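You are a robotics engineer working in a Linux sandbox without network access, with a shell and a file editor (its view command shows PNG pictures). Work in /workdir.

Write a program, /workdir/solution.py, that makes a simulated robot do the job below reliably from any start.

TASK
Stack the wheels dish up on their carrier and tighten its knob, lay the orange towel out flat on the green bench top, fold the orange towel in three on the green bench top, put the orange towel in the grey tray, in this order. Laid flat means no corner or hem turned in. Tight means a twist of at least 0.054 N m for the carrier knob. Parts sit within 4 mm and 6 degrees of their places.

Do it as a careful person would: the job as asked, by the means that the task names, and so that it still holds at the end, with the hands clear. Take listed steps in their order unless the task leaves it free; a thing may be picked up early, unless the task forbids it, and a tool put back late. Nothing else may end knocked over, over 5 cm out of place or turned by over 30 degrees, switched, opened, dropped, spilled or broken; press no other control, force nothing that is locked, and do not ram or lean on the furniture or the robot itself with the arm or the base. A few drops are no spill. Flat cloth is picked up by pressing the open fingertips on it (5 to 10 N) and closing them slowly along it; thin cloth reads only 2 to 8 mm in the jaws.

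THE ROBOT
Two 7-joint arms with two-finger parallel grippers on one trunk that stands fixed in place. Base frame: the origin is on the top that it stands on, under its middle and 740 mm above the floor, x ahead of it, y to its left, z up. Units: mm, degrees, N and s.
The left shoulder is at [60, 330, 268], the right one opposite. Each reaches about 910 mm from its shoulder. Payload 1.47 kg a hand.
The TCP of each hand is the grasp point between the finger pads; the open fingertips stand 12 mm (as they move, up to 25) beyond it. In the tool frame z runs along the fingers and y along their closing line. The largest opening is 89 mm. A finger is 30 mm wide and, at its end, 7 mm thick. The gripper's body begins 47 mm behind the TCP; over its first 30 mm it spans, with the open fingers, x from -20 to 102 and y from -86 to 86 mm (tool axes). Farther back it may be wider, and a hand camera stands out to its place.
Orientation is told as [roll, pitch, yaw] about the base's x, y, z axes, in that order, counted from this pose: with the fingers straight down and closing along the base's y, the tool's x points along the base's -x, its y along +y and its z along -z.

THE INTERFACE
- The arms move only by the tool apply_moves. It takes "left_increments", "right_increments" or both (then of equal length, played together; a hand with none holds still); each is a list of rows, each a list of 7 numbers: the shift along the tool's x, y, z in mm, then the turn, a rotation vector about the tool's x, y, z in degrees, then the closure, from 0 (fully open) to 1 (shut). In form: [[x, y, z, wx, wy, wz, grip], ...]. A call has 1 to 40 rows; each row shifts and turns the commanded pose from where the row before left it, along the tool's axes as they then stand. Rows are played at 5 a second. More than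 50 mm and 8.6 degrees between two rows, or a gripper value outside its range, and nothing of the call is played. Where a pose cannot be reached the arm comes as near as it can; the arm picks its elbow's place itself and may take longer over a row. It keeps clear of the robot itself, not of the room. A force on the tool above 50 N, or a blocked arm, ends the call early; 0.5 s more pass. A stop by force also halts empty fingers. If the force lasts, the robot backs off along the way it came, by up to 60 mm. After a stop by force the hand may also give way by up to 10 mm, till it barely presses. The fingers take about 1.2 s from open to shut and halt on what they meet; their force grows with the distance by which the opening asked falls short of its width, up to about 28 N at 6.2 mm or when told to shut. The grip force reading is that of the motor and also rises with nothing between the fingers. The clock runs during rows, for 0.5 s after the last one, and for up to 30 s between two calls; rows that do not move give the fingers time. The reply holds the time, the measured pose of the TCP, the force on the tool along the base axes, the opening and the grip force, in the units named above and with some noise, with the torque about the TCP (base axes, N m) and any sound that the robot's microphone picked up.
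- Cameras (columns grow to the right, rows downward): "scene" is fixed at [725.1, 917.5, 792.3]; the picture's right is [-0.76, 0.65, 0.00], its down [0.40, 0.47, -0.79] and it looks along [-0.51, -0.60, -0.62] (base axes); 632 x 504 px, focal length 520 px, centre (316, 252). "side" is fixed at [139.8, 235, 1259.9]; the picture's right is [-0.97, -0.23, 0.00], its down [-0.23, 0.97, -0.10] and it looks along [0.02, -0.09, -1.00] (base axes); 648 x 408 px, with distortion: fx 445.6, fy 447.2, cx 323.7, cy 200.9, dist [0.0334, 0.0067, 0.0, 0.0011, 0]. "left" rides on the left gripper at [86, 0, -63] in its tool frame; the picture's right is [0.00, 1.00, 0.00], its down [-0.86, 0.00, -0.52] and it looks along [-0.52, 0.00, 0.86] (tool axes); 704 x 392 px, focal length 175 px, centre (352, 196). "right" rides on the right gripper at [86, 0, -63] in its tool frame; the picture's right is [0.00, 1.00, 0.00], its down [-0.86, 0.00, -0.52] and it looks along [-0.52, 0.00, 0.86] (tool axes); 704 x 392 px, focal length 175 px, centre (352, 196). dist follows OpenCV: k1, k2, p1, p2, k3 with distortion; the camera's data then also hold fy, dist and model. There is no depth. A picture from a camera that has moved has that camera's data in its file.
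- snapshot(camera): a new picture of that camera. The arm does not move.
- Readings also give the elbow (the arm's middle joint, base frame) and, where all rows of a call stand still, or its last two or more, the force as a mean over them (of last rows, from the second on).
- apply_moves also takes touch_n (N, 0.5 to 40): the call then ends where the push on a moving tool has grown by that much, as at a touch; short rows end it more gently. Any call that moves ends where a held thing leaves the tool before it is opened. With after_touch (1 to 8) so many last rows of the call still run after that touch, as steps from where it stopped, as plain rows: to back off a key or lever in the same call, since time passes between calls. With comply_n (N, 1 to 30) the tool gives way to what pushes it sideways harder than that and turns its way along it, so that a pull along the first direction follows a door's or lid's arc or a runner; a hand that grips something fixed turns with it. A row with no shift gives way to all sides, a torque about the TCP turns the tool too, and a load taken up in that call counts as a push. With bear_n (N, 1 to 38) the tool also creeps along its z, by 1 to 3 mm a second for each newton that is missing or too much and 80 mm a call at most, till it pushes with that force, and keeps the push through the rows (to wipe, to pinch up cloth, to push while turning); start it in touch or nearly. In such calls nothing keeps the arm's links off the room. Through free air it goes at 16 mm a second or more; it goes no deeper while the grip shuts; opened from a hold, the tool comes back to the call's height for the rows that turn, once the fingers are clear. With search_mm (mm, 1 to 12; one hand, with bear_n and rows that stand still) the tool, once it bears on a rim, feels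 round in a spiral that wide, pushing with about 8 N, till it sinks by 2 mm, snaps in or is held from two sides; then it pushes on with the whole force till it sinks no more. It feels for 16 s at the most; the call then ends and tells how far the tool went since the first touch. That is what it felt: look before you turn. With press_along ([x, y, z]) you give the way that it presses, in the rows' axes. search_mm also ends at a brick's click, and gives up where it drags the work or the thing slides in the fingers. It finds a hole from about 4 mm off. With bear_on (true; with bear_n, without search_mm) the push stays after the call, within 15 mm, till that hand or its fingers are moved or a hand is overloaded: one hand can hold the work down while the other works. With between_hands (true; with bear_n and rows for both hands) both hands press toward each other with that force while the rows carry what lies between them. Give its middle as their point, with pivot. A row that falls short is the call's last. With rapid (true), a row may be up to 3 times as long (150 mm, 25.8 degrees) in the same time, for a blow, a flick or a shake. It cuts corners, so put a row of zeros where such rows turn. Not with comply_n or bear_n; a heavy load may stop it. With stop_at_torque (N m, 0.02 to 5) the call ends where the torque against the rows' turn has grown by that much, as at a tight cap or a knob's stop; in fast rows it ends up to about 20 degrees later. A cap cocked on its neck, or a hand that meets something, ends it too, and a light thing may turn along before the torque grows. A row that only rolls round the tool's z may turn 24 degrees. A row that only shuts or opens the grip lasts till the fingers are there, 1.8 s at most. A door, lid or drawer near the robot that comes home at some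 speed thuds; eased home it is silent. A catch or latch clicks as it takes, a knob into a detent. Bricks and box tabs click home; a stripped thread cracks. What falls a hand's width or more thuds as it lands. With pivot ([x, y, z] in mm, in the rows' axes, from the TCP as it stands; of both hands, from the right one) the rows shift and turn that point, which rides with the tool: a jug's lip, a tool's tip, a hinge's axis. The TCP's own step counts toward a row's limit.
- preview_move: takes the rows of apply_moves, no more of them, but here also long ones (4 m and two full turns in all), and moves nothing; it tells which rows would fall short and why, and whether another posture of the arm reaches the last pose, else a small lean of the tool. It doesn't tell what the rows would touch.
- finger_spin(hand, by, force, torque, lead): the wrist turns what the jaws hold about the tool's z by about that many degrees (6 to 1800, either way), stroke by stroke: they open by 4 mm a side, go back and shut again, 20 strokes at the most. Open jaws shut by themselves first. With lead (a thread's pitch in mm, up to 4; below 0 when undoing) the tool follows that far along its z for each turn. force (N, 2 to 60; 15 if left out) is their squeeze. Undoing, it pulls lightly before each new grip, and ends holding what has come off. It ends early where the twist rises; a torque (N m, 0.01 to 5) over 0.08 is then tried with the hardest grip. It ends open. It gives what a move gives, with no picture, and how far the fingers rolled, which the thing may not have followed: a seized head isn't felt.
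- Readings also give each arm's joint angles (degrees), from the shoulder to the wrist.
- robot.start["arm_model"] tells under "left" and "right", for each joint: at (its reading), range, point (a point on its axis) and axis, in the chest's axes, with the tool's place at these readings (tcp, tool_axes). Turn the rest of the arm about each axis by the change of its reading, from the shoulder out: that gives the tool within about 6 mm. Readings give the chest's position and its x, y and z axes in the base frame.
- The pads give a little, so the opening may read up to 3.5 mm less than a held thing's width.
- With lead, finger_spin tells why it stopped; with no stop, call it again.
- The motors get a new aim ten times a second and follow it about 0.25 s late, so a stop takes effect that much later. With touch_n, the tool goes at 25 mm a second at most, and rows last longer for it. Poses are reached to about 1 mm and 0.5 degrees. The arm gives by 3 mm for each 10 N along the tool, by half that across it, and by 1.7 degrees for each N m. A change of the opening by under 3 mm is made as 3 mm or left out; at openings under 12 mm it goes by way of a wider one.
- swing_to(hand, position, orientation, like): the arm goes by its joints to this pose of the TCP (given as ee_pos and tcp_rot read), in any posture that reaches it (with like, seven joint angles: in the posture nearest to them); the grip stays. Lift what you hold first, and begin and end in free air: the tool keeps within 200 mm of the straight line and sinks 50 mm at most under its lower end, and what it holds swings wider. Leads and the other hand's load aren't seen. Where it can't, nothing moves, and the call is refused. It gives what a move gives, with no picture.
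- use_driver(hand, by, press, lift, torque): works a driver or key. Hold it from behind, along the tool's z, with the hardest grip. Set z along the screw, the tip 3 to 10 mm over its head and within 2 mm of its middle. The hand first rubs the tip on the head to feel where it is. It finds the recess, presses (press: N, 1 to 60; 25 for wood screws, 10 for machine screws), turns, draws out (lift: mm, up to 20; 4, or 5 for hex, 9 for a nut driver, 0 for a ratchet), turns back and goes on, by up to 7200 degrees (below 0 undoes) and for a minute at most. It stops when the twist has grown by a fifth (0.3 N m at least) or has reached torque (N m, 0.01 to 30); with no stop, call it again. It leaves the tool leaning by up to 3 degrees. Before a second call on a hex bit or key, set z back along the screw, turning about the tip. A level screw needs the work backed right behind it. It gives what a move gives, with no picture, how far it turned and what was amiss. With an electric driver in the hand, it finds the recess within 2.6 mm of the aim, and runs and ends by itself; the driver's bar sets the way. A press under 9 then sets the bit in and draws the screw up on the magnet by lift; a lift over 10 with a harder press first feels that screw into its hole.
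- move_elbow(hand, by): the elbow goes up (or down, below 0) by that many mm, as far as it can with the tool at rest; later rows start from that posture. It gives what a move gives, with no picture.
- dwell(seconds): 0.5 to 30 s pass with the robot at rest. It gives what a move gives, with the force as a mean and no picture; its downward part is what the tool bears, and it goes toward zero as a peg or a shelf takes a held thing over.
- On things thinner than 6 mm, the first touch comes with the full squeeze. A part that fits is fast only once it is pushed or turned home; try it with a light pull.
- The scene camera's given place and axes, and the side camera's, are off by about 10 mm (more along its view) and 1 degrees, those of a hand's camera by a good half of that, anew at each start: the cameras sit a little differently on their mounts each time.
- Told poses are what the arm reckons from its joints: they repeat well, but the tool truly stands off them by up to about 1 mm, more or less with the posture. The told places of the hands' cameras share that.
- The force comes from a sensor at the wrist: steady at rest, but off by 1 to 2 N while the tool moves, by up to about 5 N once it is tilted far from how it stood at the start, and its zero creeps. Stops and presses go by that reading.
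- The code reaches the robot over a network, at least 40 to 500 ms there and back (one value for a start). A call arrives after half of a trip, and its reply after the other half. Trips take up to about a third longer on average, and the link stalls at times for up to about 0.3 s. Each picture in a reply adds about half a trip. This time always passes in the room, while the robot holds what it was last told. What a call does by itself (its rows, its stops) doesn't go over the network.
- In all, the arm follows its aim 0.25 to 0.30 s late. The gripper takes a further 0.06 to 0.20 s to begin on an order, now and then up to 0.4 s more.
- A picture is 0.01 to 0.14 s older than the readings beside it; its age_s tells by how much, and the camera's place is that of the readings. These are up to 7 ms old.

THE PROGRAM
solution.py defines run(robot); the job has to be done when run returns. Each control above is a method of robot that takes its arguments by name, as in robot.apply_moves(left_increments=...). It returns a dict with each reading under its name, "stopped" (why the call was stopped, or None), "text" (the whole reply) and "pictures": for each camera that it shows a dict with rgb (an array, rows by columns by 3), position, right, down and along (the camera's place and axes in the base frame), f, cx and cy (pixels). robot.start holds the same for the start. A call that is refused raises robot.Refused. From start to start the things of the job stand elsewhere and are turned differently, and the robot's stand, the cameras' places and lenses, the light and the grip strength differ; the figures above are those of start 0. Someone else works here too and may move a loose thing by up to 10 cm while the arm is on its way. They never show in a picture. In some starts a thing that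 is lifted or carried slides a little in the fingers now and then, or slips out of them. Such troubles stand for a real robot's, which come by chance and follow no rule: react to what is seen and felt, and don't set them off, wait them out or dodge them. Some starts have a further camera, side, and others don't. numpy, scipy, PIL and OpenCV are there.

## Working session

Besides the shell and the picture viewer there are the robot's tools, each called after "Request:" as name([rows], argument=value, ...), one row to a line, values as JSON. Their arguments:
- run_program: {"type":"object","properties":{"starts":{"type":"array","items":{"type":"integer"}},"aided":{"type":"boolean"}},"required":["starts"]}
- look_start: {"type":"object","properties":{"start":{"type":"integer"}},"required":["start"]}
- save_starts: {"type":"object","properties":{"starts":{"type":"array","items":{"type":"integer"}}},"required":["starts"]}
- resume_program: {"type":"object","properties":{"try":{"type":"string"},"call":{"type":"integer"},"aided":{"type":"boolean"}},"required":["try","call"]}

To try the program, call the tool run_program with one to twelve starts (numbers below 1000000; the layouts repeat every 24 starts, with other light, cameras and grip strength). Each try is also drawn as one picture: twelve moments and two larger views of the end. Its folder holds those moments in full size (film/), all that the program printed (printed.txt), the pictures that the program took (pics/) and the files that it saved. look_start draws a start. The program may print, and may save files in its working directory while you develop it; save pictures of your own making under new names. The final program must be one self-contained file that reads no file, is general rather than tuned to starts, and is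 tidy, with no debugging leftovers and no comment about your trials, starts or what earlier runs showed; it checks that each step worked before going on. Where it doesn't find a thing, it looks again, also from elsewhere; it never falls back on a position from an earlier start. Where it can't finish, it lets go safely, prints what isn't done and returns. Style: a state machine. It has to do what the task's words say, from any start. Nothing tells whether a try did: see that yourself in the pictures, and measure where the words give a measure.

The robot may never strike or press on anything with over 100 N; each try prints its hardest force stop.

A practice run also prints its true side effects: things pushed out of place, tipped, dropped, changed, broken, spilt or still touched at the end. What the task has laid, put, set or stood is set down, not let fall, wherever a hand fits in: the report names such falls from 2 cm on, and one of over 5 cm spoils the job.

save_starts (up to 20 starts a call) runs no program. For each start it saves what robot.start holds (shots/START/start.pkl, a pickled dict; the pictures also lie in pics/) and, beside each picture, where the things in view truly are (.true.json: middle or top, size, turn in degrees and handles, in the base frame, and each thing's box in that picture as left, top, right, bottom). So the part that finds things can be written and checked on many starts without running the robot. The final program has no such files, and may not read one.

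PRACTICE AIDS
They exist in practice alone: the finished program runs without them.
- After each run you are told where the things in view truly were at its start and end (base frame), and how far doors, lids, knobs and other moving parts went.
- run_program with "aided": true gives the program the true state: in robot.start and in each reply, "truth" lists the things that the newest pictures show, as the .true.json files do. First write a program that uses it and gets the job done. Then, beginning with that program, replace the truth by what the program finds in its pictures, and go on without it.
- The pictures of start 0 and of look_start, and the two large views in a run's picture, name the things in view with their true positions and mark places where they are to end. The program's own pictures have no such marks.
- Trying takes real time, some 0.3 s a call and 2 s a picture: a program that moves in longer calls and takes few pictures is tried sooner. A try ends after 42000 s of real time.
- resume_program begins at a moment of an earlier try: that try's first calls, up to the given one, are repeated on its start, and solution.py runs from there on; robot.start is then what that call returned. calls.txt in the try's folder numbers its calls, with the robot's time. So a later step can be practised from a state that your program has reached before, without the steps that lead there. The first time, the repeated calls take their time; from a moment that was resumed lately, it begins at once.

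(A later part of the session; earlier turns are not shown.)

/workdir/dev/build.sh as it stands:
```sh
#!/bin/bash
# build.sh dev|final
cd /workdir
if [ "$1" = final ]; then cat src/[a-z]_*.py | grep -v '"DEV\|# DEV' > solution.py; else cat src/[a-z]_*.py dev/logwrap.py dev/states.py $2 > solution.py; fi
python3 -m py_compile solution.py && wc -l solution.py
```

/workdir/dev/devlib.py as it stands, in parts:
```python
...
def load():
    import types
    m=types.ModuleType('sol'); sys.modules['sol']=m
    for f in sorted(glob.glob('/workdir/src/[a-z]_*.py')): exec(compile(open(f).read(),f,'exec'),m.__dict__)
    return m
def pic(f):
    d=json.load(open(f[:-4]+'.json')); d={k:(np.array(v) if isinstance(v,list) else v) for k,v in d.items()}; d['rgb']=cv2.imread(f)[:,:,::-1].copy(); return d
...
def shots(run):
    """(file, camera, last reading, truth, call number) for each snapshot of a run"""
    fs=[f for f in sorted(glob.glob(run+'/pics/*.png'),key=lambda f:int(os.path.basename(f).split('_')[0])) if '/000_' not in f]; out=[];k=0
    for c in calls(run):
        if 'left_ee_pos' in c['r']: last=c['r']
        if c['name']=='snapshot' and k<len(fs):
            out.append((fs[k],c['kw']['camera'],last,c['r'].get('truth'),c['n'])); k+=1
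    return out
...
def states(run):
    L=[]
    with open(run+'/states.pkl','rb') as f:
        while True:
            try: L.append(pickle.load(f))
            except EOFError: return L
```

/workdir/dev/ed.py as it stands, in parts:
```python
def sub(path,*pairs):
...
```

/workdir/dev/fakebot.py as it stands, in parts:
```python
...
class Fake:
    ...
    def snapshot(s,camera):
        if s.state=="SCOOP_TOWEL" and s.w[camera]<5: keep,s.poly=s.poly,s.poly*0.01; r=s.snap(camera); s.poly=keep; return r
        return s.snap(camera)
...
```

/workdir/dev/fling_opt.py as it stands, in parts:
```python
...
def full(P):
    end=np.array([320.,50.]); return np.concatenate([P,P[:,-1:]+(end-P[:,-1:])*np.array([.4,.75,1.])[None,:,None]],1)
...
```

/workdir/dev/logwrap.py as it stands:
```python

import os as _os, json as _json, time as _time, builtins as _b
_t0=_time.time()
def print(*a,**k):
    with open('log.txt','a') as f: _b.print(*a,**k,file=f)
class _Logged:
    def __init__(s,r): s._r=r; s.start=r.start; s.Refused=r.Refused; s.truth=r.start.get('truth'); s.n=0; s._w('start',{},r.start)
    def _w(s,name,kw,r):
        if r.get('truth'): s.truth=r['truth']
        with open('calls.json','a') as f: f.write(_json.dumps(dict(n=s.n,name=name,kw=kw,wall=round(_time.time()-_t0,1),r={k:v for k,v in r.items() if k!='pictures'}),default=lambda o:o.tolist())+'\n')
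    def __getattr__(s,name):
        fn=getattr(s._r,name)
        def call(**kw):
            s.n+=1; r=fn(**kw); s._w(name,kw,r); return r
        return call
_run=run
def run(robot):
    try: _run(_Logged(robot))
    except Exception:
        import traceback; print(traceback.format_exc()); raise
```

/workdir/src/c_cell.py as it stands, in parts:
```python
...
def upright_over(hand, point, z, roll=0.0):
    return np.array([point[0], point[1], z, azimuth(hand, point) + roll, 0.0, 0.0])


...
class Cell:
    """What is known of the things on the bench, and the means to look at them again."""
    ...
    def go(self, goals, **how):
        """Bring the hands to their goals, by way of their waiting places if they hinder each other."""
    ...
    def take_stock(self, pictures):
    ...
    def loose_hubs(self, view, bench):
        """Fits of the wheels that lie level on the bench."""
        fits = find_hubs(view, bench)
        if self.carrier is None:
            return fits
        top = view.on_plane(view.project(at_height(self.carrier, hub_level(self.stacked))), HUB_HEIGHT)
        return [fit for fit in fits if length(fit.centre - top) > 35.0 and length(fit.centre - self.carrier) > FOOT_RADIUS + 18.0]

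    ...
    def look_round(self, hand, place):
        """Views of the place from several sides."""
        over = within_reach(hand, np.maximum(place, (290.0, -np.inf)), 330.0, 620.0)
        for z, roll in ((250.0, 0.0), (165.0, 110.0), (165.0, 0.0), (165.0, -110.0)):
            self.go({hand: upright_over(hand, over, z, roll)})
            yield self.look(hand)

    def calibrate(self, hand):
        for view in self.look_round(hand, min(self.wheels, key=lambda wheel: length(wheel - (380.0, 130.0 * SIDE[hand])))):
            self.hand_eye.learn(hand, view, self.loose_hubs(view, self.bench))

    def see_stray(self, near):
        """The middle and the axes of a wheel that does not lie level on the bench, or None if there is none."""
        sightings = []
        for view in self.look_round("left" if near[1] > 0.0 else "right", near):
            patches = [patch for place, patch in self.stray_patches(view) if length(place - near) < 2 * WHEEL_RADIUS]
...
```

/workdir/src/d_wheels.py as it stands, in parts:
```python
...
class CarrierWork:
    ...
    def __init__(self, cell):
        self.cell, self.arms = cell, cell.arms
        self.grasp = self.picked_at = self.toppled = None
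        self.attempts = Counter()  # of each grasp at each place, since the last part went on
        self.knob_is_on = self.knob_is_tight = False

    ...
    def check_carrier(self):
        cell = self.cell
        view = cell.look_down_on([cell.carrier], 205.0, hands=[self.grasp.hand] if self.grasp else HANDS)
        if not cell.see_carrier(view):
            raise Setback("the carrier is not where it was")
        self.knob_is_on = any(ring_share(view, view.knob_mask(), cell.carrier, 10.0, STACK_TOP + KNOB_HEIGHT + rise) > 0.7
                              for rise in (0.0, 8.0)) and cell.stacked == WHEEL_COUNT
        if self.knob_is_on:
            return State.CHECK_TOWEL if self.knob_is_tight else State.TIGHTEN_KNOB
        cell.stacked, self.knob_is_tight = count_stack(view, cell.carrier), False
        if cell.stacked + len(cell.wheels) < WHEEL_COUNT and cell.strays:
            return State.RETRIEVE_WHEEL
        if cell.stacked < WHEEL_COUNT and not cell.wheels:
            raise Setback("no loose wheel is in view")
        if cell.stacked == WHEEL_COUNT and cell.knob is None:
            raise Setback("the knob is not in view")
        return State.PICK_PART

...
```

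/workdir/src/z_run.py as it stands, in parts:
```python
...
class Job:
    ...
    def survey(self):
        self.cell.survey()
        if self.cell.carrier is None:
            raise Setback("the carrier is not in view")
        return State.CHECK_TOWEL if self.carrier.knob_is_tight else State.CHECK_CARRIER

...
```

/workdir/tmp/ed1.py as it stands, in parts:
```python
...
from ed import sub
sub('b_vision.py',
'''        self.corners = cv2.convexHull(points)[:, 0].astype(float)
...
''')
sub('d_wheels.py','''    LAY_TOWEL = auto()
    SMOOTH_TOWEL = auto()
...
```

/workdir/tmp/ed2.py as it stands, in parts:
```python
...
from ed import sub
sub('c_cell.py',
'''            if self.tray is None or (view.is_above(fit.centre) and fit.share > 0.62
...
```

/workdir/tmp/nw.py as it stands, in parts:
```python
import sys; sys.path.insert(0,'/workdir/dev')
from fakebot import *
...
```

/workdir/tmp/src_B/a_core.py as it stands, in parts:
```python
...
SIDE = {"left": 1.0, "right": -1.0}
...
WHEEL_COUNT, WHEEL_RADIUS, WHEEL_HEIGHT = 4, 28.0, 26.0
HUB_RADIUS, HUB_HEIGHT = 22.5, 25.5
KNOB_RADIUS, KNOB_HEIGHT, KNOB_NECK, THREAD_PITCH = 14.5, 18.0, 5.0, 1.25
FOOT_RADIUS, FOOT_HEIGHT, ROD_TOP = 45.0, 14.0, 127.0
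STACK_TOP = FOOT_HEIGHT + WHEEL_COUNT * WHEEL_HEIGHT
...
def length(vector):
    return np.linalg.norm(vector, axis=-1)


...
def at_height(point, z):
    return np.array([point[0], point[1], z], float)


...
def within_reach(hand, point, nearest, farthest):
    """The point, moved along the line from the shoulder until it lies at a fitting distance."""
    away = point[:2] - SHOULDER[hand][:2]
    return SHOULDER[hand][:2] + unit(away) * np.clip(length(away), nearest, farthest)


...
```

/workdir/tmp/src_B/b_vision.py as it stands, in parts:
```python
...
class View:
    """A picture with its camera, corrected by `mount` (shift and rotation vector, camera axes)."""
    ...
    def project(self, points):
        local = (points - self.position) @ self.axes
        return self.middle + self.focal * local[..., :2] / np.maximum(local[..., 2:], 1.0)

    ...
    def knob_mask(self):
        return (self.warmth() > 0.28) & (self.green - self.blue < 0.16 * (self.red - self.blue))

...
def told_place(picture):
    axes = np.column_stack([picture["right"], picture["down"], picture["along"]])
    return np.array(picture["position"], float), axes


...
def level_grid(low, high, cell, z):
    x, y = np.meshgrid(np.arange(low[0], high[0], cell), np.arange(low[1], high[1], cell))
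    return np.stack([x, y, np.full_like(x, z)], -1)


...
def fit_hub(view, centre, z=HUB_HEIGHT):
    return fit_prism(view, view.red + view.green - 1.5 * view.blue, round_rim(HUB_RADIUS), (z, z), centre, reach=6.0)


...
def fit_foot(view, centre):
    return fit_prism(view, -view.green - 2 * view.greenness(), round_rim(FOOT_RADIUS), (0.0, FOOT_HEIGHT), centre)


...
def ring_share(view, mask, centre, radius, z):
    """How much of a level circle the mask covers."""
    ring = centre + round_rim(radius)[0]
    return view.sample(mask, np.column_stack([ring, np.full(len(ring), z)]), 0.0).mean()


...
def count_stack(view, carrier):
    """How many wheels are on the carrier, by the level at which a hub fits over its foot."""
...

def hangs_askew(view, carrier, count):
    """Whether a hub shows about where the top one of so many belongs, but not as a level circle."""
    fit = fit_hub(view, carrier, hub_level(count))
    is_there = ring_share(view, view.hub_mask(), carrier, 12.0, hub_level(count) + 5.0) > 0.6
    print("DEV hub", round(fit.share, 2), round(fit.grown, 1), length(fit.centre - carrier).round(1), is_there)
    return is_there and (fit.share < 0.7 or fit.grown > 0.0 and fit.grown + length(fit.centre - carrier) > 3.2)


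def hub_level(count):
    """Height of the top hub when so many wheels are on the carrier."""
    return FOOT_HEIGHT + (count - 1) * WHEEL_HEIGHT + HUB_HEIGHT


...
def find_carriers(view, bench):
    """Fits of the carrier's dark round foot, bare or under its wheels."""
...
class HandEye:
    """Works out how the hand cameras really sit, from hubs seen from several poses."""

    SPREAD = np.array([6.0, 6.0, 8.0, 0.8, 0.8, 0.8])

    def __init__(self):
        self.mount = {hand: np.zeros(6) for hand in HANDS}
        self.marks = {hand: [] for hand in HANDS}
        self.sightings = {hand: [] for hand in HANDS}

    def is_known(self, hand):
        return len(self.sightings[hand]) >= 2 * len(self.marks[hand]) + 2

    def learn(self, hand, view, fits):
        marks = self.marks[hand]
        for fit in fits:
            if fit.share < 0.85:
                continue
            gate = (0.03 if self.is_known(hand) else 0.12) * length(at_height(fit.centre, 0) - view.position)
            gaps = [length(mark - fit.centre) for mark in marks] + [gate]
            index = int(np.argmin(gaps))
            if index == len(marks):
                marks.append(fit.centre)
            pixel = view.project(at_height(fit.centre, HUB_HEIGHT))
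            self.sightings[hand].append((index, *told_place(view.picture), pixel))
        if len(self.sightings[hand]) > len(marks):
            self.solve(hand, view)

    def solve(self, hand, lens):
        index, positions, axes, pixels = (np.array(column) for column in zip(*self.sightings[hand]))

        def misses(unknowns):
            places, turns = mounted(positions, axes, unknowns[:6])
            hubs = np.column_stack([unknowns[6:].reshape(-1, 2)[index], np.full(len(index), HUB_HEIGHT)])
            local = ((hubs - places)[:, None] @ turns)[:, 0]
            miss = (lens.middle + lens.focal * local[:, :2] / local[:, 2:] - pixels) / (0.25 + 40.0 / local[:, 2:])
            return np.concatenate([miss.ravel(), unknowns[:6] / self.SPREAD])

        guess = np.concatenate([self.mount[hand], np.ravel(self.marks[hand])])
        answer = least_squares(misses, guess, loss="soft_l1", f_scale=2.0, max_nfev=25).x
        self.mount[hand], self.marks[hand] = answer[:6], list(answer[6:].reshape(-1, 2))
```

View /workdir/tmp/a.png

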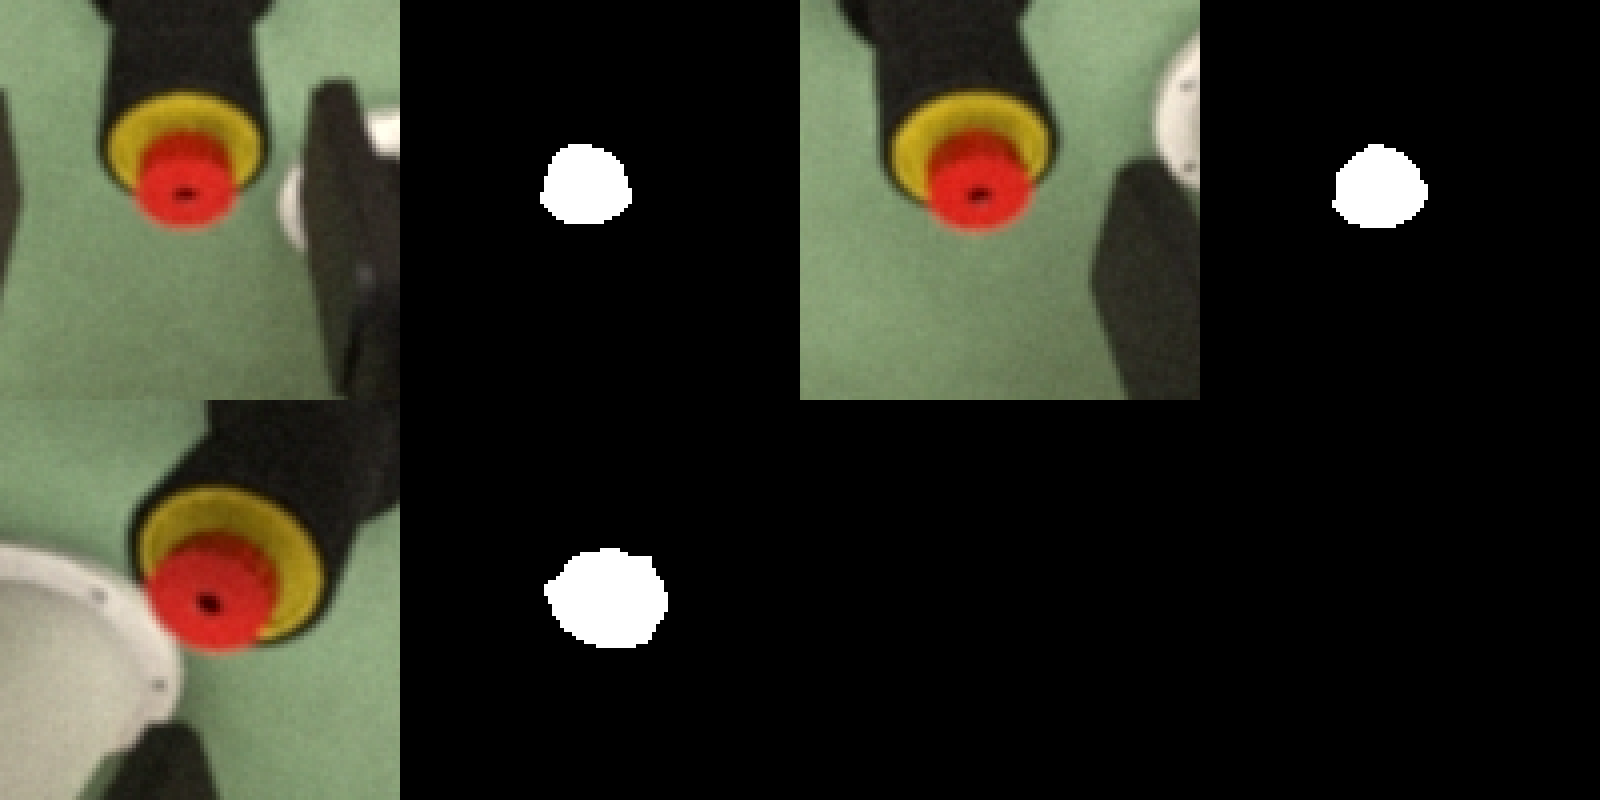

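```bash
cd /workdir; cat > tmp/cal42.py <<'EOF'
import sys; sys.path.insert(0,'/workdir/dev')
from devlib import *
m=load(); m.print=lambda *a:None
run='runs/054_start42'
fs=[f for f in sorted(glob.glob(run+'/pics/*.png'),key=lambda f:int(os.path.basename(f).split('_')[0])) if '/000_' not in f]
hand=lambda f:f.split('_')[-1][:-4]
print(' '.join(os.path.basename(f)[:-4].replace('_right','R').replace('_left','L') for f in fs[:52]))
c=m.Cell.__new__(m.Cell); c.hand_eye=m.HandEye(); c.bench=c.carrier=c.knob=c.tray=c.towel=None; c.wheels=[]; c.strays=[]; c.stacked=0
P=[(hand(f),pic(f)) for f in fs[:4]]; c.take_stock(P); print(np.array(c.wheels),c.carrier)
for k in range(4,12):
    h=hand(fs[k]); v=m.View(pic(fs[k]),c.hand_eye.mount[h]); F=c.loose_hubs(v,c.bench); c.hand_eye.learn(h,v,F)
    print(k,h,v.position.round(),[(f.centre.round().tolist(),round(float(f.share),2)) for f in F],c.hand_eye.mount[h],c.hand_eye.is_known(h),len(c.hand_eye.marks[h]),len(c.hand_eye.sightings[h]))
    if k%4==3: c.take_stock(P)
for k in range(12,52):
    h=hand(fs[k]); v=m.View(pic(fs[k]),c.hand_eye.mount[h]); f=m.fit_foot(v,np.array([249.,307.]))
    if f.share>0.4 and v.position[2]<300 and h=='right':
        g=m.fit_hub(v,f.centre,m.hub_level(4))
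        print(k,h,v.position.round(),'foot',f.centre,round(f.share,2),round(f.grown,1),'hub4',g.centre,round(g.share,2),'ring',[round(float(m.ring_share(v,v.knob_mask(),f.centre,10.,m.STACK_TOP+m.KNOB_HEIGHT+r)),2) for r in (0,8)],m.count_stack(v,f.centre))
EOF
python3 tmp/cal42.py
```

```text
002L 003R 008L 009R 013R 016R 018R 020R 023L 025L 028L 030L 036R 039L 044L 048L 055L 057L 060L 065L 068L 076L 078L 081L 087L 091L 112L 116R 121R 126R 162R 164R 169L 171L 173L 177L 181L 199L 201L 203L 208L 218L 221R 227R 234R 284R 293L 294R 301L 302R 305R 312L
[[417.8 463. ]
 [449.5 378.5]
 [445.5 553.6]
 [148.3 602.1]] [249.7 300.3]
4 right [400. 289. 312.] [] [0. 0. 0. 0. 0. 0.] False 0 0
5 right [274. 226. 226.] [([418.0, 451.0], 1.0), ([445.0, 536.0], 1.0), ([448.0, 372.0], 1.0)] [0. 0. 0. 0. 0. 0.] False 3 3
6 right [400. 289. 227.] [] [0. 0. 0. 0. 0. 0.] False 3 3
7 right [416. 149. 226.] [([446.0, 384.0], 1.0), ([416.0, 466.0], 1.0), ([443.0, 554.0], 1.0)] [ 3.  -3.1 -0.6  0.2  0.3  0.1] False 3 6
8 left [535. 390. 314.] [([444.0, 555.0], 1.0), ([448.0, 379.0], 1.0), ([416.0, 464.0], 1.0), ([146.0, 607.0], 0.82)] [0. 0. 0. 0. 0. 0.] False 3 3
9 left [411. 456. 228.] [([420.0, 468.0], 1.0), ([452.0, 382.0], 1.0)] [-2.2 -1.5  1.5  0.1 -0.2 -0.1] False 3 5
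10 left [536. 392. 226.] [([445.0, 558.0], 1.0), ([449.0, 382.0], 1.0), ([417.0, 467.0], 1.0), ([145.0, 608.0], 0.61)] [-3.7 -2.   3.4  0.   0.1  0.1] True 3 8
11 left [434. 294. 224.] [([448.0, 382.0], 1.0), ([417.0, 466.0], 1.0), ([150.0, 604.0], 1.0), ([445.0, 555.0], 1.0)] [-4.2 -2.1  3.2 -0.1  0.2  0.2] True 4 12
12 right [365. 196. 270.] foot [252.4 304.6] 0.98 -2.7 hub4 [243.  310.9] 0.31 ring [0.32, 0.21] 0
27 right [231.  -6. 138.] foot [248.  293.9] 0.62 -2.1 hub4 [248.  293.9] 0.0 ring [0.0, 0.0] 0
29 right [312. 240. 249.] foot [250.7 306. ] 0.74 -2.2 hub4 [250.7 306. ] 0.0 ring [0.0, 0.0] 2
30 right [313. 238. 243.] foot [251.  306.5] 0.7 -2.3 hub4 [252.  302.2] 0.33 ring [0.04, 0.19] 3
31 right [364. 197. 266.] foot [251.8 304.8] 0.83 -2.6 hub4 [248.4 306. ] 0.32 ring [0.28, 0.16] 3
42 right [230.  -5. 130.] foot [247.8 293.3] 0.56 -1.9 hub4 [247.8 293.3] 0.0 ring [0.0, 0.0] 0
44 right [309. 241. 239.] foot [250.9 306.3] 0.72 -2.1 hub4 [253.2 304.4] 0.98 ring [0.28, 0.45] 4
45 right [365. 197. 266.] foot [251.  306.9] 0.73 -2.5 hub4 [254.3 304.3] 0.77 ring [0.49, 0.24] 4
50 right [324. 176. 267.] foot [251.5 306.6] 0.74 -2.5 hub4 [253.7 303.6] 0.77 ring [0.54, 0.27] 4
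```

```bash
cd /workdir; cat > dev/known.py <<'EOF'
import sys; sys.path.insert(0,'/workdir/dev')
from devlib import *
rows=[]
for run in sorted(sum((glob.glob('/workdir/runs/%s*'%r) for r in sys.argv[1:]),[])):
    if not os.path.exists(run+'/states.pkl'): continue
    L=states(run); o=[]
    for nm in('CHECK_CARRIER','CHECK_TOWEL'):
        s=[x for x in L if x['state']==nm]
        if not s: continue
        he=s[0]['cell']['hand_eye'][2]; g=lambda k:{a[1]:b for a,b in he[k][2]}
        o.append(' '.join('%s %d/%d%s'%(h[0],len(g('sightings')[h][1]),len(g('marks')[h][1]),' ' if len(g('sightings')[h][1])>=2*len(g('marks')[h][1])+2 else '!') for h in('left','right')))
    st=int(run.split('start')[1]); rows.append((st%24,run[-12:],o))
for r in sorted(rows):
    if '!' in ''.join(r[2]): print(*r)
print(len(rows),sorted({r[0] for r in rows}))
EOF
python3 dev/known.py 031 033 034 037 038 040 053; head -20 dev/camerr.py | cut -c1-200
```

```text
0 031_start192 ['l 12/4  r 7/4!', 'l 17/5  r 7/4!']
0 034_start240 ['l 11/4  r 7/4!', 'l 18/4  r 7/4!']
0 038_start288 ['l 12/4  r 7/4!', 'l 19/5  r 13/5 ']
8 031_start200 ['l 13/4  r 9/4!', 'l 19/4  r 9/4!']
8 034_start248 ['l 14/4  r 9/4!', 'l 20/4  r 9/4!']
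18 033_start210 ['l 12/4  r 7/4!', 'l 17/4  r 7/4!']
18 037_start282 ['l 12/4  r 7/4!', 'l 18/4  r 7/4!']
18 040_start306 ['l 12/4  r 7/4!', 'l 18/4  r 7/4!']
18 040_start330 ['l 14/4  r 7/4!', 'l 20/4  r 7/4!']
84 [0, 1, 2, 3, 4, 5, 6, 7, 8, 9, 10, 11, 12, 13, 14, 15, 16, 17, 18, 19]
"""camerr.py globs: error of each hand camera's outline of the open towel against the true corners"""
import sys,re; sys.path.insert(0,'/workdir/dev')
from devlib import *
S=load()
for run in sorted(sum((glob.glob('/workdir/runs/'+g) for g in sys.argv[1:]),[])):
    L=open(run+'/log.txt').read(); m=re.search(r'DEV mounts (.*)',L)
    if not m: continue
    M={h:np.array(v) for h,v in eval(m.group(1)).items()}; n0=int(re.search(r'DEV CHECK_TOWEL (\d+)',L).group(1)); E={'left':[],'right':[]}
    for f,cam,_,tr,n in shots(run):
        t=[x for x in tr or [] if x['name']=='orange towel']
        if n<n0 or not t or t[0]['lies_open']<0.95 or len(E[cam])>=6: continue
        v=S.View(pic(f),M[cam])
        if v.position[2]<230: continue
        try: o=S.Outline(v,np.array(t[0]['centre'][:2]))
        except Exception: continue
        if not o.is_whole: continue
        K=np.array(t[0]['own_corners']); K=K[K[:,2]<3,:2]
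        if len(K)<2: continue
        E[cam].append(max(np.linalg.norm(o.tip(S.bearing(k-o.box.centre))-k) for k in K))
    print(run[-12:],{h:np.round(e).astype(int).tolist() for h,e in E.items()},{h:np.round(M[h],1).tolist() for h in M})
```

```bash
cd /workdir; python3 - <<'EOF'
import sys; sys.path.insert(0,'dev')
from ed import sub
sub('b_vision.py','''def hangs_askew(''','''def knob_sits_on(view, carrier):
    """Whether a patch of the knob's colour and size shows about where the top of the full stack is."""
    mask, top = view.knob_mask(), STACK_TOP + KNOB_HEIGHT
    return any(ring_share(view, mask, place, 11.0, top) > 0.85 and ring_share(view, mask, place, 26.0, top) < 0.5
               for place in level_grid(carrier - 15.0, carrier + 16.0, 3.0, top).reshape(-1, 3)[:, :2])


def hangs_askew(''',
'"""Works out how the hand cameras really sit, from hubs seen from several poses."""','"""Works out how the hand cameras really sit, from round things seen from several poses."""',
'def learn(self, hand, view, fits):\n','def learn(self, hand, view, fits, level=HUB_HEIGHT):\n',
'''            pixel = view.project(at_height(fit.centre, HUB_HEIGHT))
            self.sightings[hand].append((index, *told_place(view.picture), pixel))''',
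'''            pixel = view.project(at_height(fit.centre, level))
            self.sightings[hand].append((index, level, *told_place(view.picture), pixel))''',
'index, positions, axes, pixels = (','index, levels, positions, axes, pixels = (',
'''            hubs = np.column_stack([unknowns[6:].reshape(-1, 2)[index], np.full(len(index), HUB_HEIGHT)])
            local = ((hubs - places)''','''            marks = np.column_stack([unknowns[6:].reshape(-1, 2)[index], levels])
            local = ((marks - places)''')
sub('d_wheels.py','''        self.knob_is_on = any(ring_share(view, view.knob_mask(), cell.carrier, 10.0, STACK_TOP + KNOB_HEIGHT + rise) > 0.7
                              for rise in (0.0, 8.0)) and cell.stacked == WHEEL_COUNT
        if self.knob_is_on:
''','''        if cell.stacked == WHEEL_COUNT and knob_sits_on(view, cell.carrier):
''','self.knob_is_on = self.knob_is_tight = False','self.knob_is_tight = False')
sub('c_cell.py','''    def calibrate(self, hand):
        for view in self.look_round(hand, min(self.wheels, key=lambda wheel: length(wheel - (380.0, 130.0 * SIDE[hand])))):
            self.hand_eye.learn(hand, view, self.loose_hubs(view, self.bench))
''','''    def calibrate(self, hand):
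        """Learn how the hand's camera sits from the wheels, and from the carrier's foot if they are too far off."""
        for view in self.look_round(hand, min(self.wheels, key=lambda wheel: length(wheel - (380.0, 130.0 * SIDE[hand])))):
            self.hand_eye.learn(hand, view, self.loose_hubs(view, self.bench))
        if self.carrier is not None and not self.hand_eye.is_known(hand):
            for view in self.look_round(hand, self.carrier):
                self.hand_eye.learn(hand, view, find_carriers(view, self.bench)[:1], FOOT_HEIGHT / 2)
''')
EOF
grep -n knob_is_on src/*.py; cat > tmp/kn.py <<'EOF'
import sys; sys.path.insert(0,'/workdir/dev')
from devlib import *
m=load(); m.print=lambda *a:None; import collections; T=collections.Counter()
for run in sorted(sum((glob.glob('/workdir/runs/%s*'%r) for r in sys.argv[1:]),[])):
    SH=shots(run); L=states(run)
    for s,nx in zip(L,L[1:]):
        if s['state']!='CHECK_CARRIER' or nx['state']=='FREE_HANDS' and nx['cell']['stacked'][1]<4: continue
        f,cam,last,tr,n=[x for x in SH if x[4]>s['n']][0]; mt=dict((a[1],b[1]) for a,b in s['cell']['hand_eye'][2]['mount'][2]); c=np.array(nx['cell']['carrier'][1])
        on=nx['state'] in('CHECK_TOWEL','TIGHTEN_KNOB'); v=m.View(pic(f),np.array(mt[cam])); v0=m.View(pic(f))
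        r=(on,m.knob_sits_on(v,c),m.knob_sits_on(v0,m.fit_foot(v0,c).centre)); T[r]+=1
        if len(set(r))>1: print(f,r,nx['state'],nx['cell']['stacked'])
print(T)
EOF
python3 tmp/kn.py 038 040 053; cat >> tmp/cal42.py <<'EOF'
for k in (45,50,55):
    v=m.View(pic(fs[k]),c.hand_eye.mount['right']); print(m.knob_sits_on(v,m.fit_foot(v,np.array([249.,307.])).centre))
EOF
python3 tmp/cal42.py | tail -3
```

```text
Counter({(False, False, False): 219, (True, True, True): 36})
True
True
True
```

```bash
cd /workdir; cat > dev/x16.py <<'EOF'

_learn=HandEye.learn; _before={}
def _l(self,hand,view,fits,level=HUB_HEIGHT):
    if level!=HUB_HEIGHT: _before.setdefault(hand,self.mount[hand].copy()); print('X foot',hand,[(f.centre.round(1).tolist(),round(float(f.share),2),round(float(f.grown),1)) for f in fits])
    return _learn(self,hand,view,fits,level)
HandEye.learn=_l
def _run(robot):
    job=Job(robot); cell=job.cell; cell.survey(); H=cell.hand_eye
    for h in _before:
        print('X',h,'before',_before[h].round(1),'after',H.mount[h].round(1),len(H.sightings[h]),len(H.marks[h]))
        for z,roll,by in((205,-60,(0,-60)),(245,60,(40,-40)),(170,140,(-30,-80))):
            cell.go({h:upright_over(h,within_reach(h,cell.carrier+by,330.,620.),z,roll)}); r=robot.snapshot(camera=h)
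            T=[np.array(t['centre'][:2]) for t in r['truth'] if t['name']=='wheel carrier']
            if T: print('X err',*[((f.centre-T[0]).round(1),round(float(f.grown),1)) for m in(_before[h],H.mount[h]) for f in [fit_foot(View(r['pictures'][h],m),T[0])]])
EOF
dev/build.sh dev dev/x16.py
```

```text
2643 solution.py
```

Request:
run_program(starts=[42,210,306,330,192,240,200,248], aided=true)

```text
start 42: the program ran to its end; ended at 79 s after 47 calls; force stops 0; side effects: none; picture: runs/055_start42/film.png
truly, at the start (base frame, mm): wheel carrier middle [250.0, 306.0, 64.0], turned 151.0 degrees; dish wheel middle [448.0, 382.0, 13.0], turned 97.0 degrees; dish wheel middle [445.0, 555.0, 13.0], turned 169.0 degrees; dish wheel middle [417.0, 466.0, 13.0], turned -106.0 degrees; dish wheel middle [151.0, 604.0, 13.0], turned -32.0 degrees; carrier knob middle [154.0, 419.0, 9.0], turned -125.0 degrees; orange towel middle [358.0, 129.0, 13.0], its own corners [[251.0, 24.0, 1.0], [254.0, 136.0, 1.0], [518.0, 213.0, 1.0], [425.0, 101.0, 26.0]], 42% lying open; green bench top top [180.0, 180.0, 0.0], turned 90.0 degrees; grey tray top [264.0, -128.0, 4.0], turned 94.0 degrees; grey tray middle [264.0, -128.0, 13.0], turned 94.0 degrees
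truly, at the end (base frame, mm): wheel carrier middle [250.0, 306.0, 64.0], turned 151.0 degrees; dish wheel middle [448.0, 382.0, 13.0], turned 97.0 degrees; dish wheel middle [445.0, 555.0, 13.0], turned 169.0 degrees; dish wheel middle [417.0, 466.0, 13.0], turned -106.0 degrees; dish wheel middle [151.0, 604.0, 13.0], turned -32.0 degrees; carrier knob middle [154.0, 419.0, 9.0], turned -125.0 degrees; orange towel middle [358.0, 129.0, 13.0], its own corners [[251.0, 24.0, 1.0], [254.0, 136.0, 1.0], [518.0, 213.0, 1.0], [425.0, 101.0, 26.0]], 42% lying open; green bench top top [180.0, 180.0, 0.0], turned 90.0 degrees; grey tray top [264.0, -128.0, 4.0], turned 94.0 degrees; grey tray middle [264.0, -128.0, 13.0], turned 94.0 degrees

start 210: the program ran to its end; ended at 76 s after 47 calls; force stops 0; side effects: none; picture: runs/055_start210/film.png
truly, at the start (base frame, mm): wheel carrier middle [250.0, 306.0, 64.0], turned 151.0 degrees; dish wheel middle [448.0, 382.0, 13.0], turned 97.0 degrees; dish wheel middle [445.0, 555.0, 13.0], turned 169.0 degrees; dish wheel middle [417.0, 466.0, 13.0], turned -106.0 degrees; dish wheel middle [151.0, 604.0, 13.0], turned -32.0 degrees; carrier knob middle [154.0, 419.0, 9.0], turned -125.0 degrees; orange towel middle [358.0, 129.0, 13.0], its own corners [[251.0, 24.0, 1.0], [254.0, 136.0, 1.0], [518.0, 213.0, 1.0], [425.0, 101.0, 26.0]], 42% lying open; green bench top top [180.0, 180.0, 0.0], turned 90.0 degrees; grey tray top [264.0, -128.0, 4.0], turned 94.0 degrees; grey tray middle [264.0, -128.0, 13.0], turned 94.0 degrees
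truly, at the end (base frame, mm): wheel carrier middle [250.0, 306.0, 64.0], turned 151.0 degrees; dish wheel middle [448.0, 382.0, 13.0], turned 97.0 degrees; dish wheel middle [445.0, 555.0, 13.0], turned 169.0 degrees; dish wheel middle [417.0, 466.0, 13.0], turned -106.0 degrees; dish wheel middle [151.0, 604.0, 13.0], turned -32.0 degrees; carrier knob middle [154.0, 419.0, 9.0], turned -125.0 degrees; orange towel middle [358.0, 129.0, 13.0], its own corners [[251.0, 24.0, 1.0], [254.0, 136.0, 1.0], [518.0, 213.0, 1.0], [425.0, 101.0, 26.0]], 42% lying open; green bench top top [180.0, 180.0, 0.0], turned 90.0 degrees; grey tray top [264.0, -128.0, 4.0], turned 94.0 degrees; grey tray middle [264.0, -128.0, 13.0], turned 94.0 degrees

start 306: the program ran to its end; ended at 80 s after 47 calls; force stops 0; side effects: none; picture: runs/055_start306/film.png
truly, at the start (base frame, mm): wheel carrier middle [250.0, 306.0, 64.0], turned 151.0 degrees; dish wheel middle [448.0, 382.0, 13.0], turned 97.0 degrees; dish wheel middle [445.0, 555.0, 13.0], turned 169.0 degrees; dish wheel middle [417.0, 466.0, 13.0], turned -106.0 degrees; dish wheel middle [151.0, 604.0, 13.0], turned -32.0 degrees; carrier knob middle [154.0, 419.0, 9.0], turned -125.0 degrees; orange towel middle [358.0, 129.0, 13.0], its own corners [[251.0, 24.0, 1.0], [254.0, 136.0, 1.0], [518.0, 213.0, 1.0], [425.0, 101.0, 26.0]], 42% lying open; green bench top top [180.0, 180.0, 0.0], turned 90.0 degrees; grey tray top [264.0, -128.0, 4.0], turned 94.0 degrees; grey tray middle [264.0, -128.0, 13.0], turned 94.0 degrees
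truly, at the end (base frame, mm): wheel carrier middle [250.0, 306.0, 64.0], turned 151.0 degrees; dish wheel middle [448.0, 382.0, 13.0], turned 97.0 degrees; dish wheel middle [445.0, 555.0, 13.0], turned 169.0 degrees; dish wheel middle [417.0, 466.0, 13.0], turned -106.0 degrees; dish wheel middle [151.0, 604.0, 13.0], turned -32.0 degrees; carrier knob middle [154.0, 419.0, 9.0], turned -125.0 degrees; orange towel middle [358.0, 129.0, 13.0], its own corners [[251.0, 24.0, 1.0], [254.0, 136.0, 1.0], [518.0, 213.0, 1.0], [425.0, 101.0, 26.0]], 42% lying open; green bench top top [180.0, 180.0, 0.0], turned 90.0 degrees; grey tray top [264.0, -128.0, 4.0], turned 94.0 degrees; grey tray middle [264.0, -128.0, 13.0], turned 94.0 degrees

start 330: the program ran to its end; ended at 84 s after 47 calls; force stops 0; side effects: none; picture: runs/055_start330/film.png
truly, at the start (base frame, mm): wheel carrier middle [250.0, 306.0, 64.0], turned 151.0 degrees; dish wheel middle [448.0, 382.0, 13.0], turned 97.0 degrees; dish wheel middle [445.0, 555.0, 13.0], turned 169.0 degrees; dish wheel middle [417.0, 466.0, 13.0], turned -106.0 degrees; dish wheel middle [151.0, 604.0, 13.0], turned -32.0 degrees; carrier knob middle [154.0, 419.0, 9.0], turned -125.0 degrees; orange towel middle [358.0, 129.0, 13.0], its own corners [[251.0, 24.0, 1.0], [254.0, 136.0, 1.0], [518.0, 213.0, 1.0], [425.0, 101.0, 26.0]], 42% lying open; green bench top top [180.0, 180.0, 0.0], turned 90.0 degrees; grey tray top [264.0, -128.0, 4.0], turned 94.0 degrees; grey tray middle [264.0, -128.0, 13.0], turned 94.0 degrees
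truly, at the end (base frame, mm): wheel carrier middle [250.0, 306.0, 64.0], turned 151.0 degrees; dish wheel middle [448.0, 382.0, 13.0], turned 97.0 degrees; dish wheel middle [445.0, 555.0, 13.0], turned 169.0 degrees; dish wheel middle [417.0, 466.0, 13.0], turned -106.0 degrees; dish wheel middle [151.0, 604.0, 13.0], turned -32.0 degrees; carrier knob middle [154.0, 419.0, 9.0], turned -125.0 degrees; orange towel middle [358.0, 129.0, 13.0], its own corners [[251.0, 24.0, 1.0], [254.0, 136.0, 1.0], [518.0, 213.0, 1.0], [425.0, 101.0, 26.0]], 42% lying open; green bench top top [180.0, 180.0, 0.0], turned 90.0 degrees; grey tray top [264.0, -128.0, 4.0], turned 94.0 degrees; grey tray middle [264.0, -128.0, 13.0], turned 94.0 degrees

start 192: the program ran to its end; ended at 80 s after 44 calls; force stops 0; side effects: none; picture: runs/055_start192/film.png
truly, at the start (base frame, mm): wheel carrier middle [357.0, 259.0, 64.0], turned -33.0 degrees; dish wheel middle [477.0, 326.0, 13.0], turned -72.0 degrees; dish wheel middle [444.0, 480.0, 13.0], turned -39.0 degrees; dish wheel middle [180.0, 527.0, 13.0], turned -99.0 degrees; dish wheel middle [217.0, 365.0, 13.0], turned -43.0 degrees; carrier knob middle [368.0, 480.0, 9.0], turned 125.0 degrees; orange towel middle [328.0, -2.0, 16.0], its own corners [[314.0, -66.0, 1.0], [235.0, -38.0, 1.0], [436.0, 109.0, 1.0], [444.0, -60.0, 22.0]], 34% lying open; green bench top top [180.0, 80.0, 0.0], turned 90.0 degrees; grey tray top [319.0, -248.0, 4.0], turned 117.0 degrees; grey tray middle [319.0, -248.0, 13.0], turned 117.0 degrees
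truly, at the end (base frame, mm): wheel carrier middle [359.0, 208.0, 64.0], turned -31.0 degrees; dish wheel middle [477.0, 326.0, 13.0], turned -72.0 degrees; dish wheel middle [444.0, 480.0, 13.0], turned -39.0 degrees; dish wheel middle [180.0, 527.0, 13.0], turned -99.0 degrees; dish wheel middle [217.0, 365.0, 13.0], turned -43.0 degrees; carrier knob middle [368.0, 480.0, 9.0], turned 125.0 degrees; orange towel middle [328.0, -2.0, 16.0], its own corners [[314.0, -66.0, 1.0], [235.0, -38.0, 1.0], [436.0, 109.0, 1.0], [444.0, -60.0, 22.0]], 34% lying open; green bench top top [180.0, 80.0, 0.0], turned 90.0 degrees; grey tray top [319.0, -248.0, 4.0], turned 117.0 degrees

start 240: the program ran to its end; ended at 66 s after 44 calls; force stops 0; side effects: none; picture: runs/055_start240/film.png
truly, at the start (base frame, mm): wheel carrier middle [357.0, 259.0, 64.0], turned -33.0 degrees; dish wheel middle [477.0, 326.0, 13.0], turned -72.0 degrees; dish wheel middle [444.0, 480.0, 13.0], turned -39.0 degrees; dish wheel middle [180.0, 527.0, 13.0], turned -99.0 degrees; dish wheel middle [217.0, 365.0, 13.0], turned -43.0 degrees; carrier knob middle [368.0, 480.0, 9.0], turned 125.0 degrees; orange towel middle [328.0, -2.0, 16.0], its own corners [[314.0, -66.0, 1.0], [235.0, -38.0, 1.0], [436.0, 109.0, 1.0], [444.0, -60.0, 22.0]], 34% lying open; green bench top top [180.0, 80.0, 0.0], turned 90.0 degrees; grey tray top [319.0, -248.0, 4.0], turned 117.0 degrees; grey tray middle [319.0, -248.0, 13.0], turned 117.0 degrees
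truly, at the end (base frame, mm): wheel carrier middle [357.0, 259.0, 64.0], turned -33.0 degrees; dish wheel middle [477.0, 326.0, 13.0], turned -72.0 degrees; dish wheel middle [444.0, 480.0, 13.0], turned -39.0 degrees; dish wheel middle [180.0, 527.0, 13.0], turned -99.0 degrees; dish wheel middle [217.0, 365.0, 13.0], turned -43.0 degrees; carrier knob middle [368.0, 480.0, 9.0], turned 125.0 degrees; orange towel middle [328.0, -2.0, 16.0], its own corners [[314.0, -66.0, 1.0], [235.0, -38.0, 1.0], [436.0, 109.0, 1.0], [444.0, -60.0, 22.0]], 34% lying open; green bench top top [180.0, 80.0, 0.0], turned 90.0 degrees; grey tray top [319.0, -248.0, 4.0], turned 117.0 degrees

start 200: the program ran to its end; ended at 60 s after 39 calls; force stops 0; side effects: none; picture: runs/055_start200/film.png
truly, at the start (base frame, mm): wheel carrier middle [385.0, 269.0, 64.0], turned 102.0 degrees; dish wheel middle [173.0, 243.0, 13.0], turned -146.0 degrees; dish wheel middle [397.0, 411.0, 13.0], turned -78.0 degrees; dish wheel middle [203.0, 357.0, 13.0], turned 71.0 degrees; dish wheel middle [274.0, 103.0, 13.0], turned -97.0 degrees; carrier knob middle [153.0, 171.0, 9.0], turned -180.0 degrees; orange towel middle [339.0, -73.0, 14.0], its own corners [[258.0, -155.0, 4.0], [234.0, -62.0, 1.0], [480.0, -51.0, 1.0], [414.0, -189.0, 1.0]], 43% lying open; green bench top top [180.0, -20.0, 0.0], turned 90.0 degrees; grey tray top [332.0, -366.0, 4.0], turned 82.0 degrees; grey tray middle [332.0, -366.0, 13.0], turned 82.0 degrees
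truly, at the end (base frame, mm): wheel carrier middle [385.0, 269.0, 64.0], turned 102.0 degrees; dish wheel middle [173.0, 243.0, 13.0], turned -146.0 degrees; dish wheel middle [397.0, 411.0, 13.0], turned -78.0 degrees; dish wheel middle [203.0, 357.0, 13.0], turned 71.0 degrees; dish wheel middle [274.0, 103.0, 13.0], turned -97.0 degrees; carrier knob middle [153.0, 171.0, 9.0], turned -180.0 degrees; orange towel middle [339.0, -73.0, 14.0], its own corners [[258.0, -155.0, 4.0], [234.0, -62.0, 1.0], [480.0, -51.0, 1.0], [414.0, -189.0, 1.0]], 43% lying open; green bench top top [180.0, -20.0, 0.0], turned 90.0 degrees; grey tray top [332.0, -366.0, 4.0], turned 82.0 degrees

start 248: the program ran to its end; ended at 76 s after 45 calls; force stops 0; side effects: none; picture: runs/055_start248/film.png
truly, at the start (base frame, mm): wheel carrier middle [385.0, 269.0, 64.0], turned 102.0 degrees; dish wheel middle [173.0, 243.0, 13.0], turned -146.0 degrees; dish wheel middle [397.0, 411.0, 13.0], turned -78.0 degrees; dish wheel middle [203.0, 357.0, 13.0], turned 71.0 degrees; dish wheel middle [274.0, 103.0, 13.0], turned -97.0 degrees; carrier knob middle [153.0, 171.0, 9.0], turned -180.0 degrees; orange towel middle [339.0, -73.0, 14.0], its own corners [[258.0, -155.0, 4.0], [234.0, -62.0, 1.0], [480.0, -51.0, 1.0], [414.0, -189.0, 1.0]], 43% lying open; green bench top top [180.0, -20.0, 0.0], turned 90.0 degrees; grey tray top [332.0, -366.0, 4.0], turned 82.0 degrees; grey tray middle [332.0, -366.0, 13.0], turned 82.0 degrees
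truly, at the end (base frame, mm): wheel carrier middle [385.0, 269.0, 64.0], turned 102.0 degrees; dish wheel middle [173.0, 243.0, 13.0], turned -146.0 degrees; dish wheel middle [397.0, 411.0, 13.0], turned -78.0 degrees; dish wheel middle [203.0, 357.0, 13.0], turned 71.0 degrees; dish wheel middle [274.0, 103.0, 13.0], turned -97.0 degrees; carrier knob middle [153.0, 171.0, 9.0], turned -180.0 degrees; orange towel middle [339.0, -73.0, 14.0], its own corners [[258.0, -155.0, 4.0], [234.0, -62.0, 1.0], [480.0, -51.0, 1.0], [414.0, -189.0, 1.0]], 43% lying open; green bench top top [180.0, -20.0, 0.0], turned 90.0 degrees; grey tray top [332.0, -366.0, 4.0], turned 82.0 degrees
```

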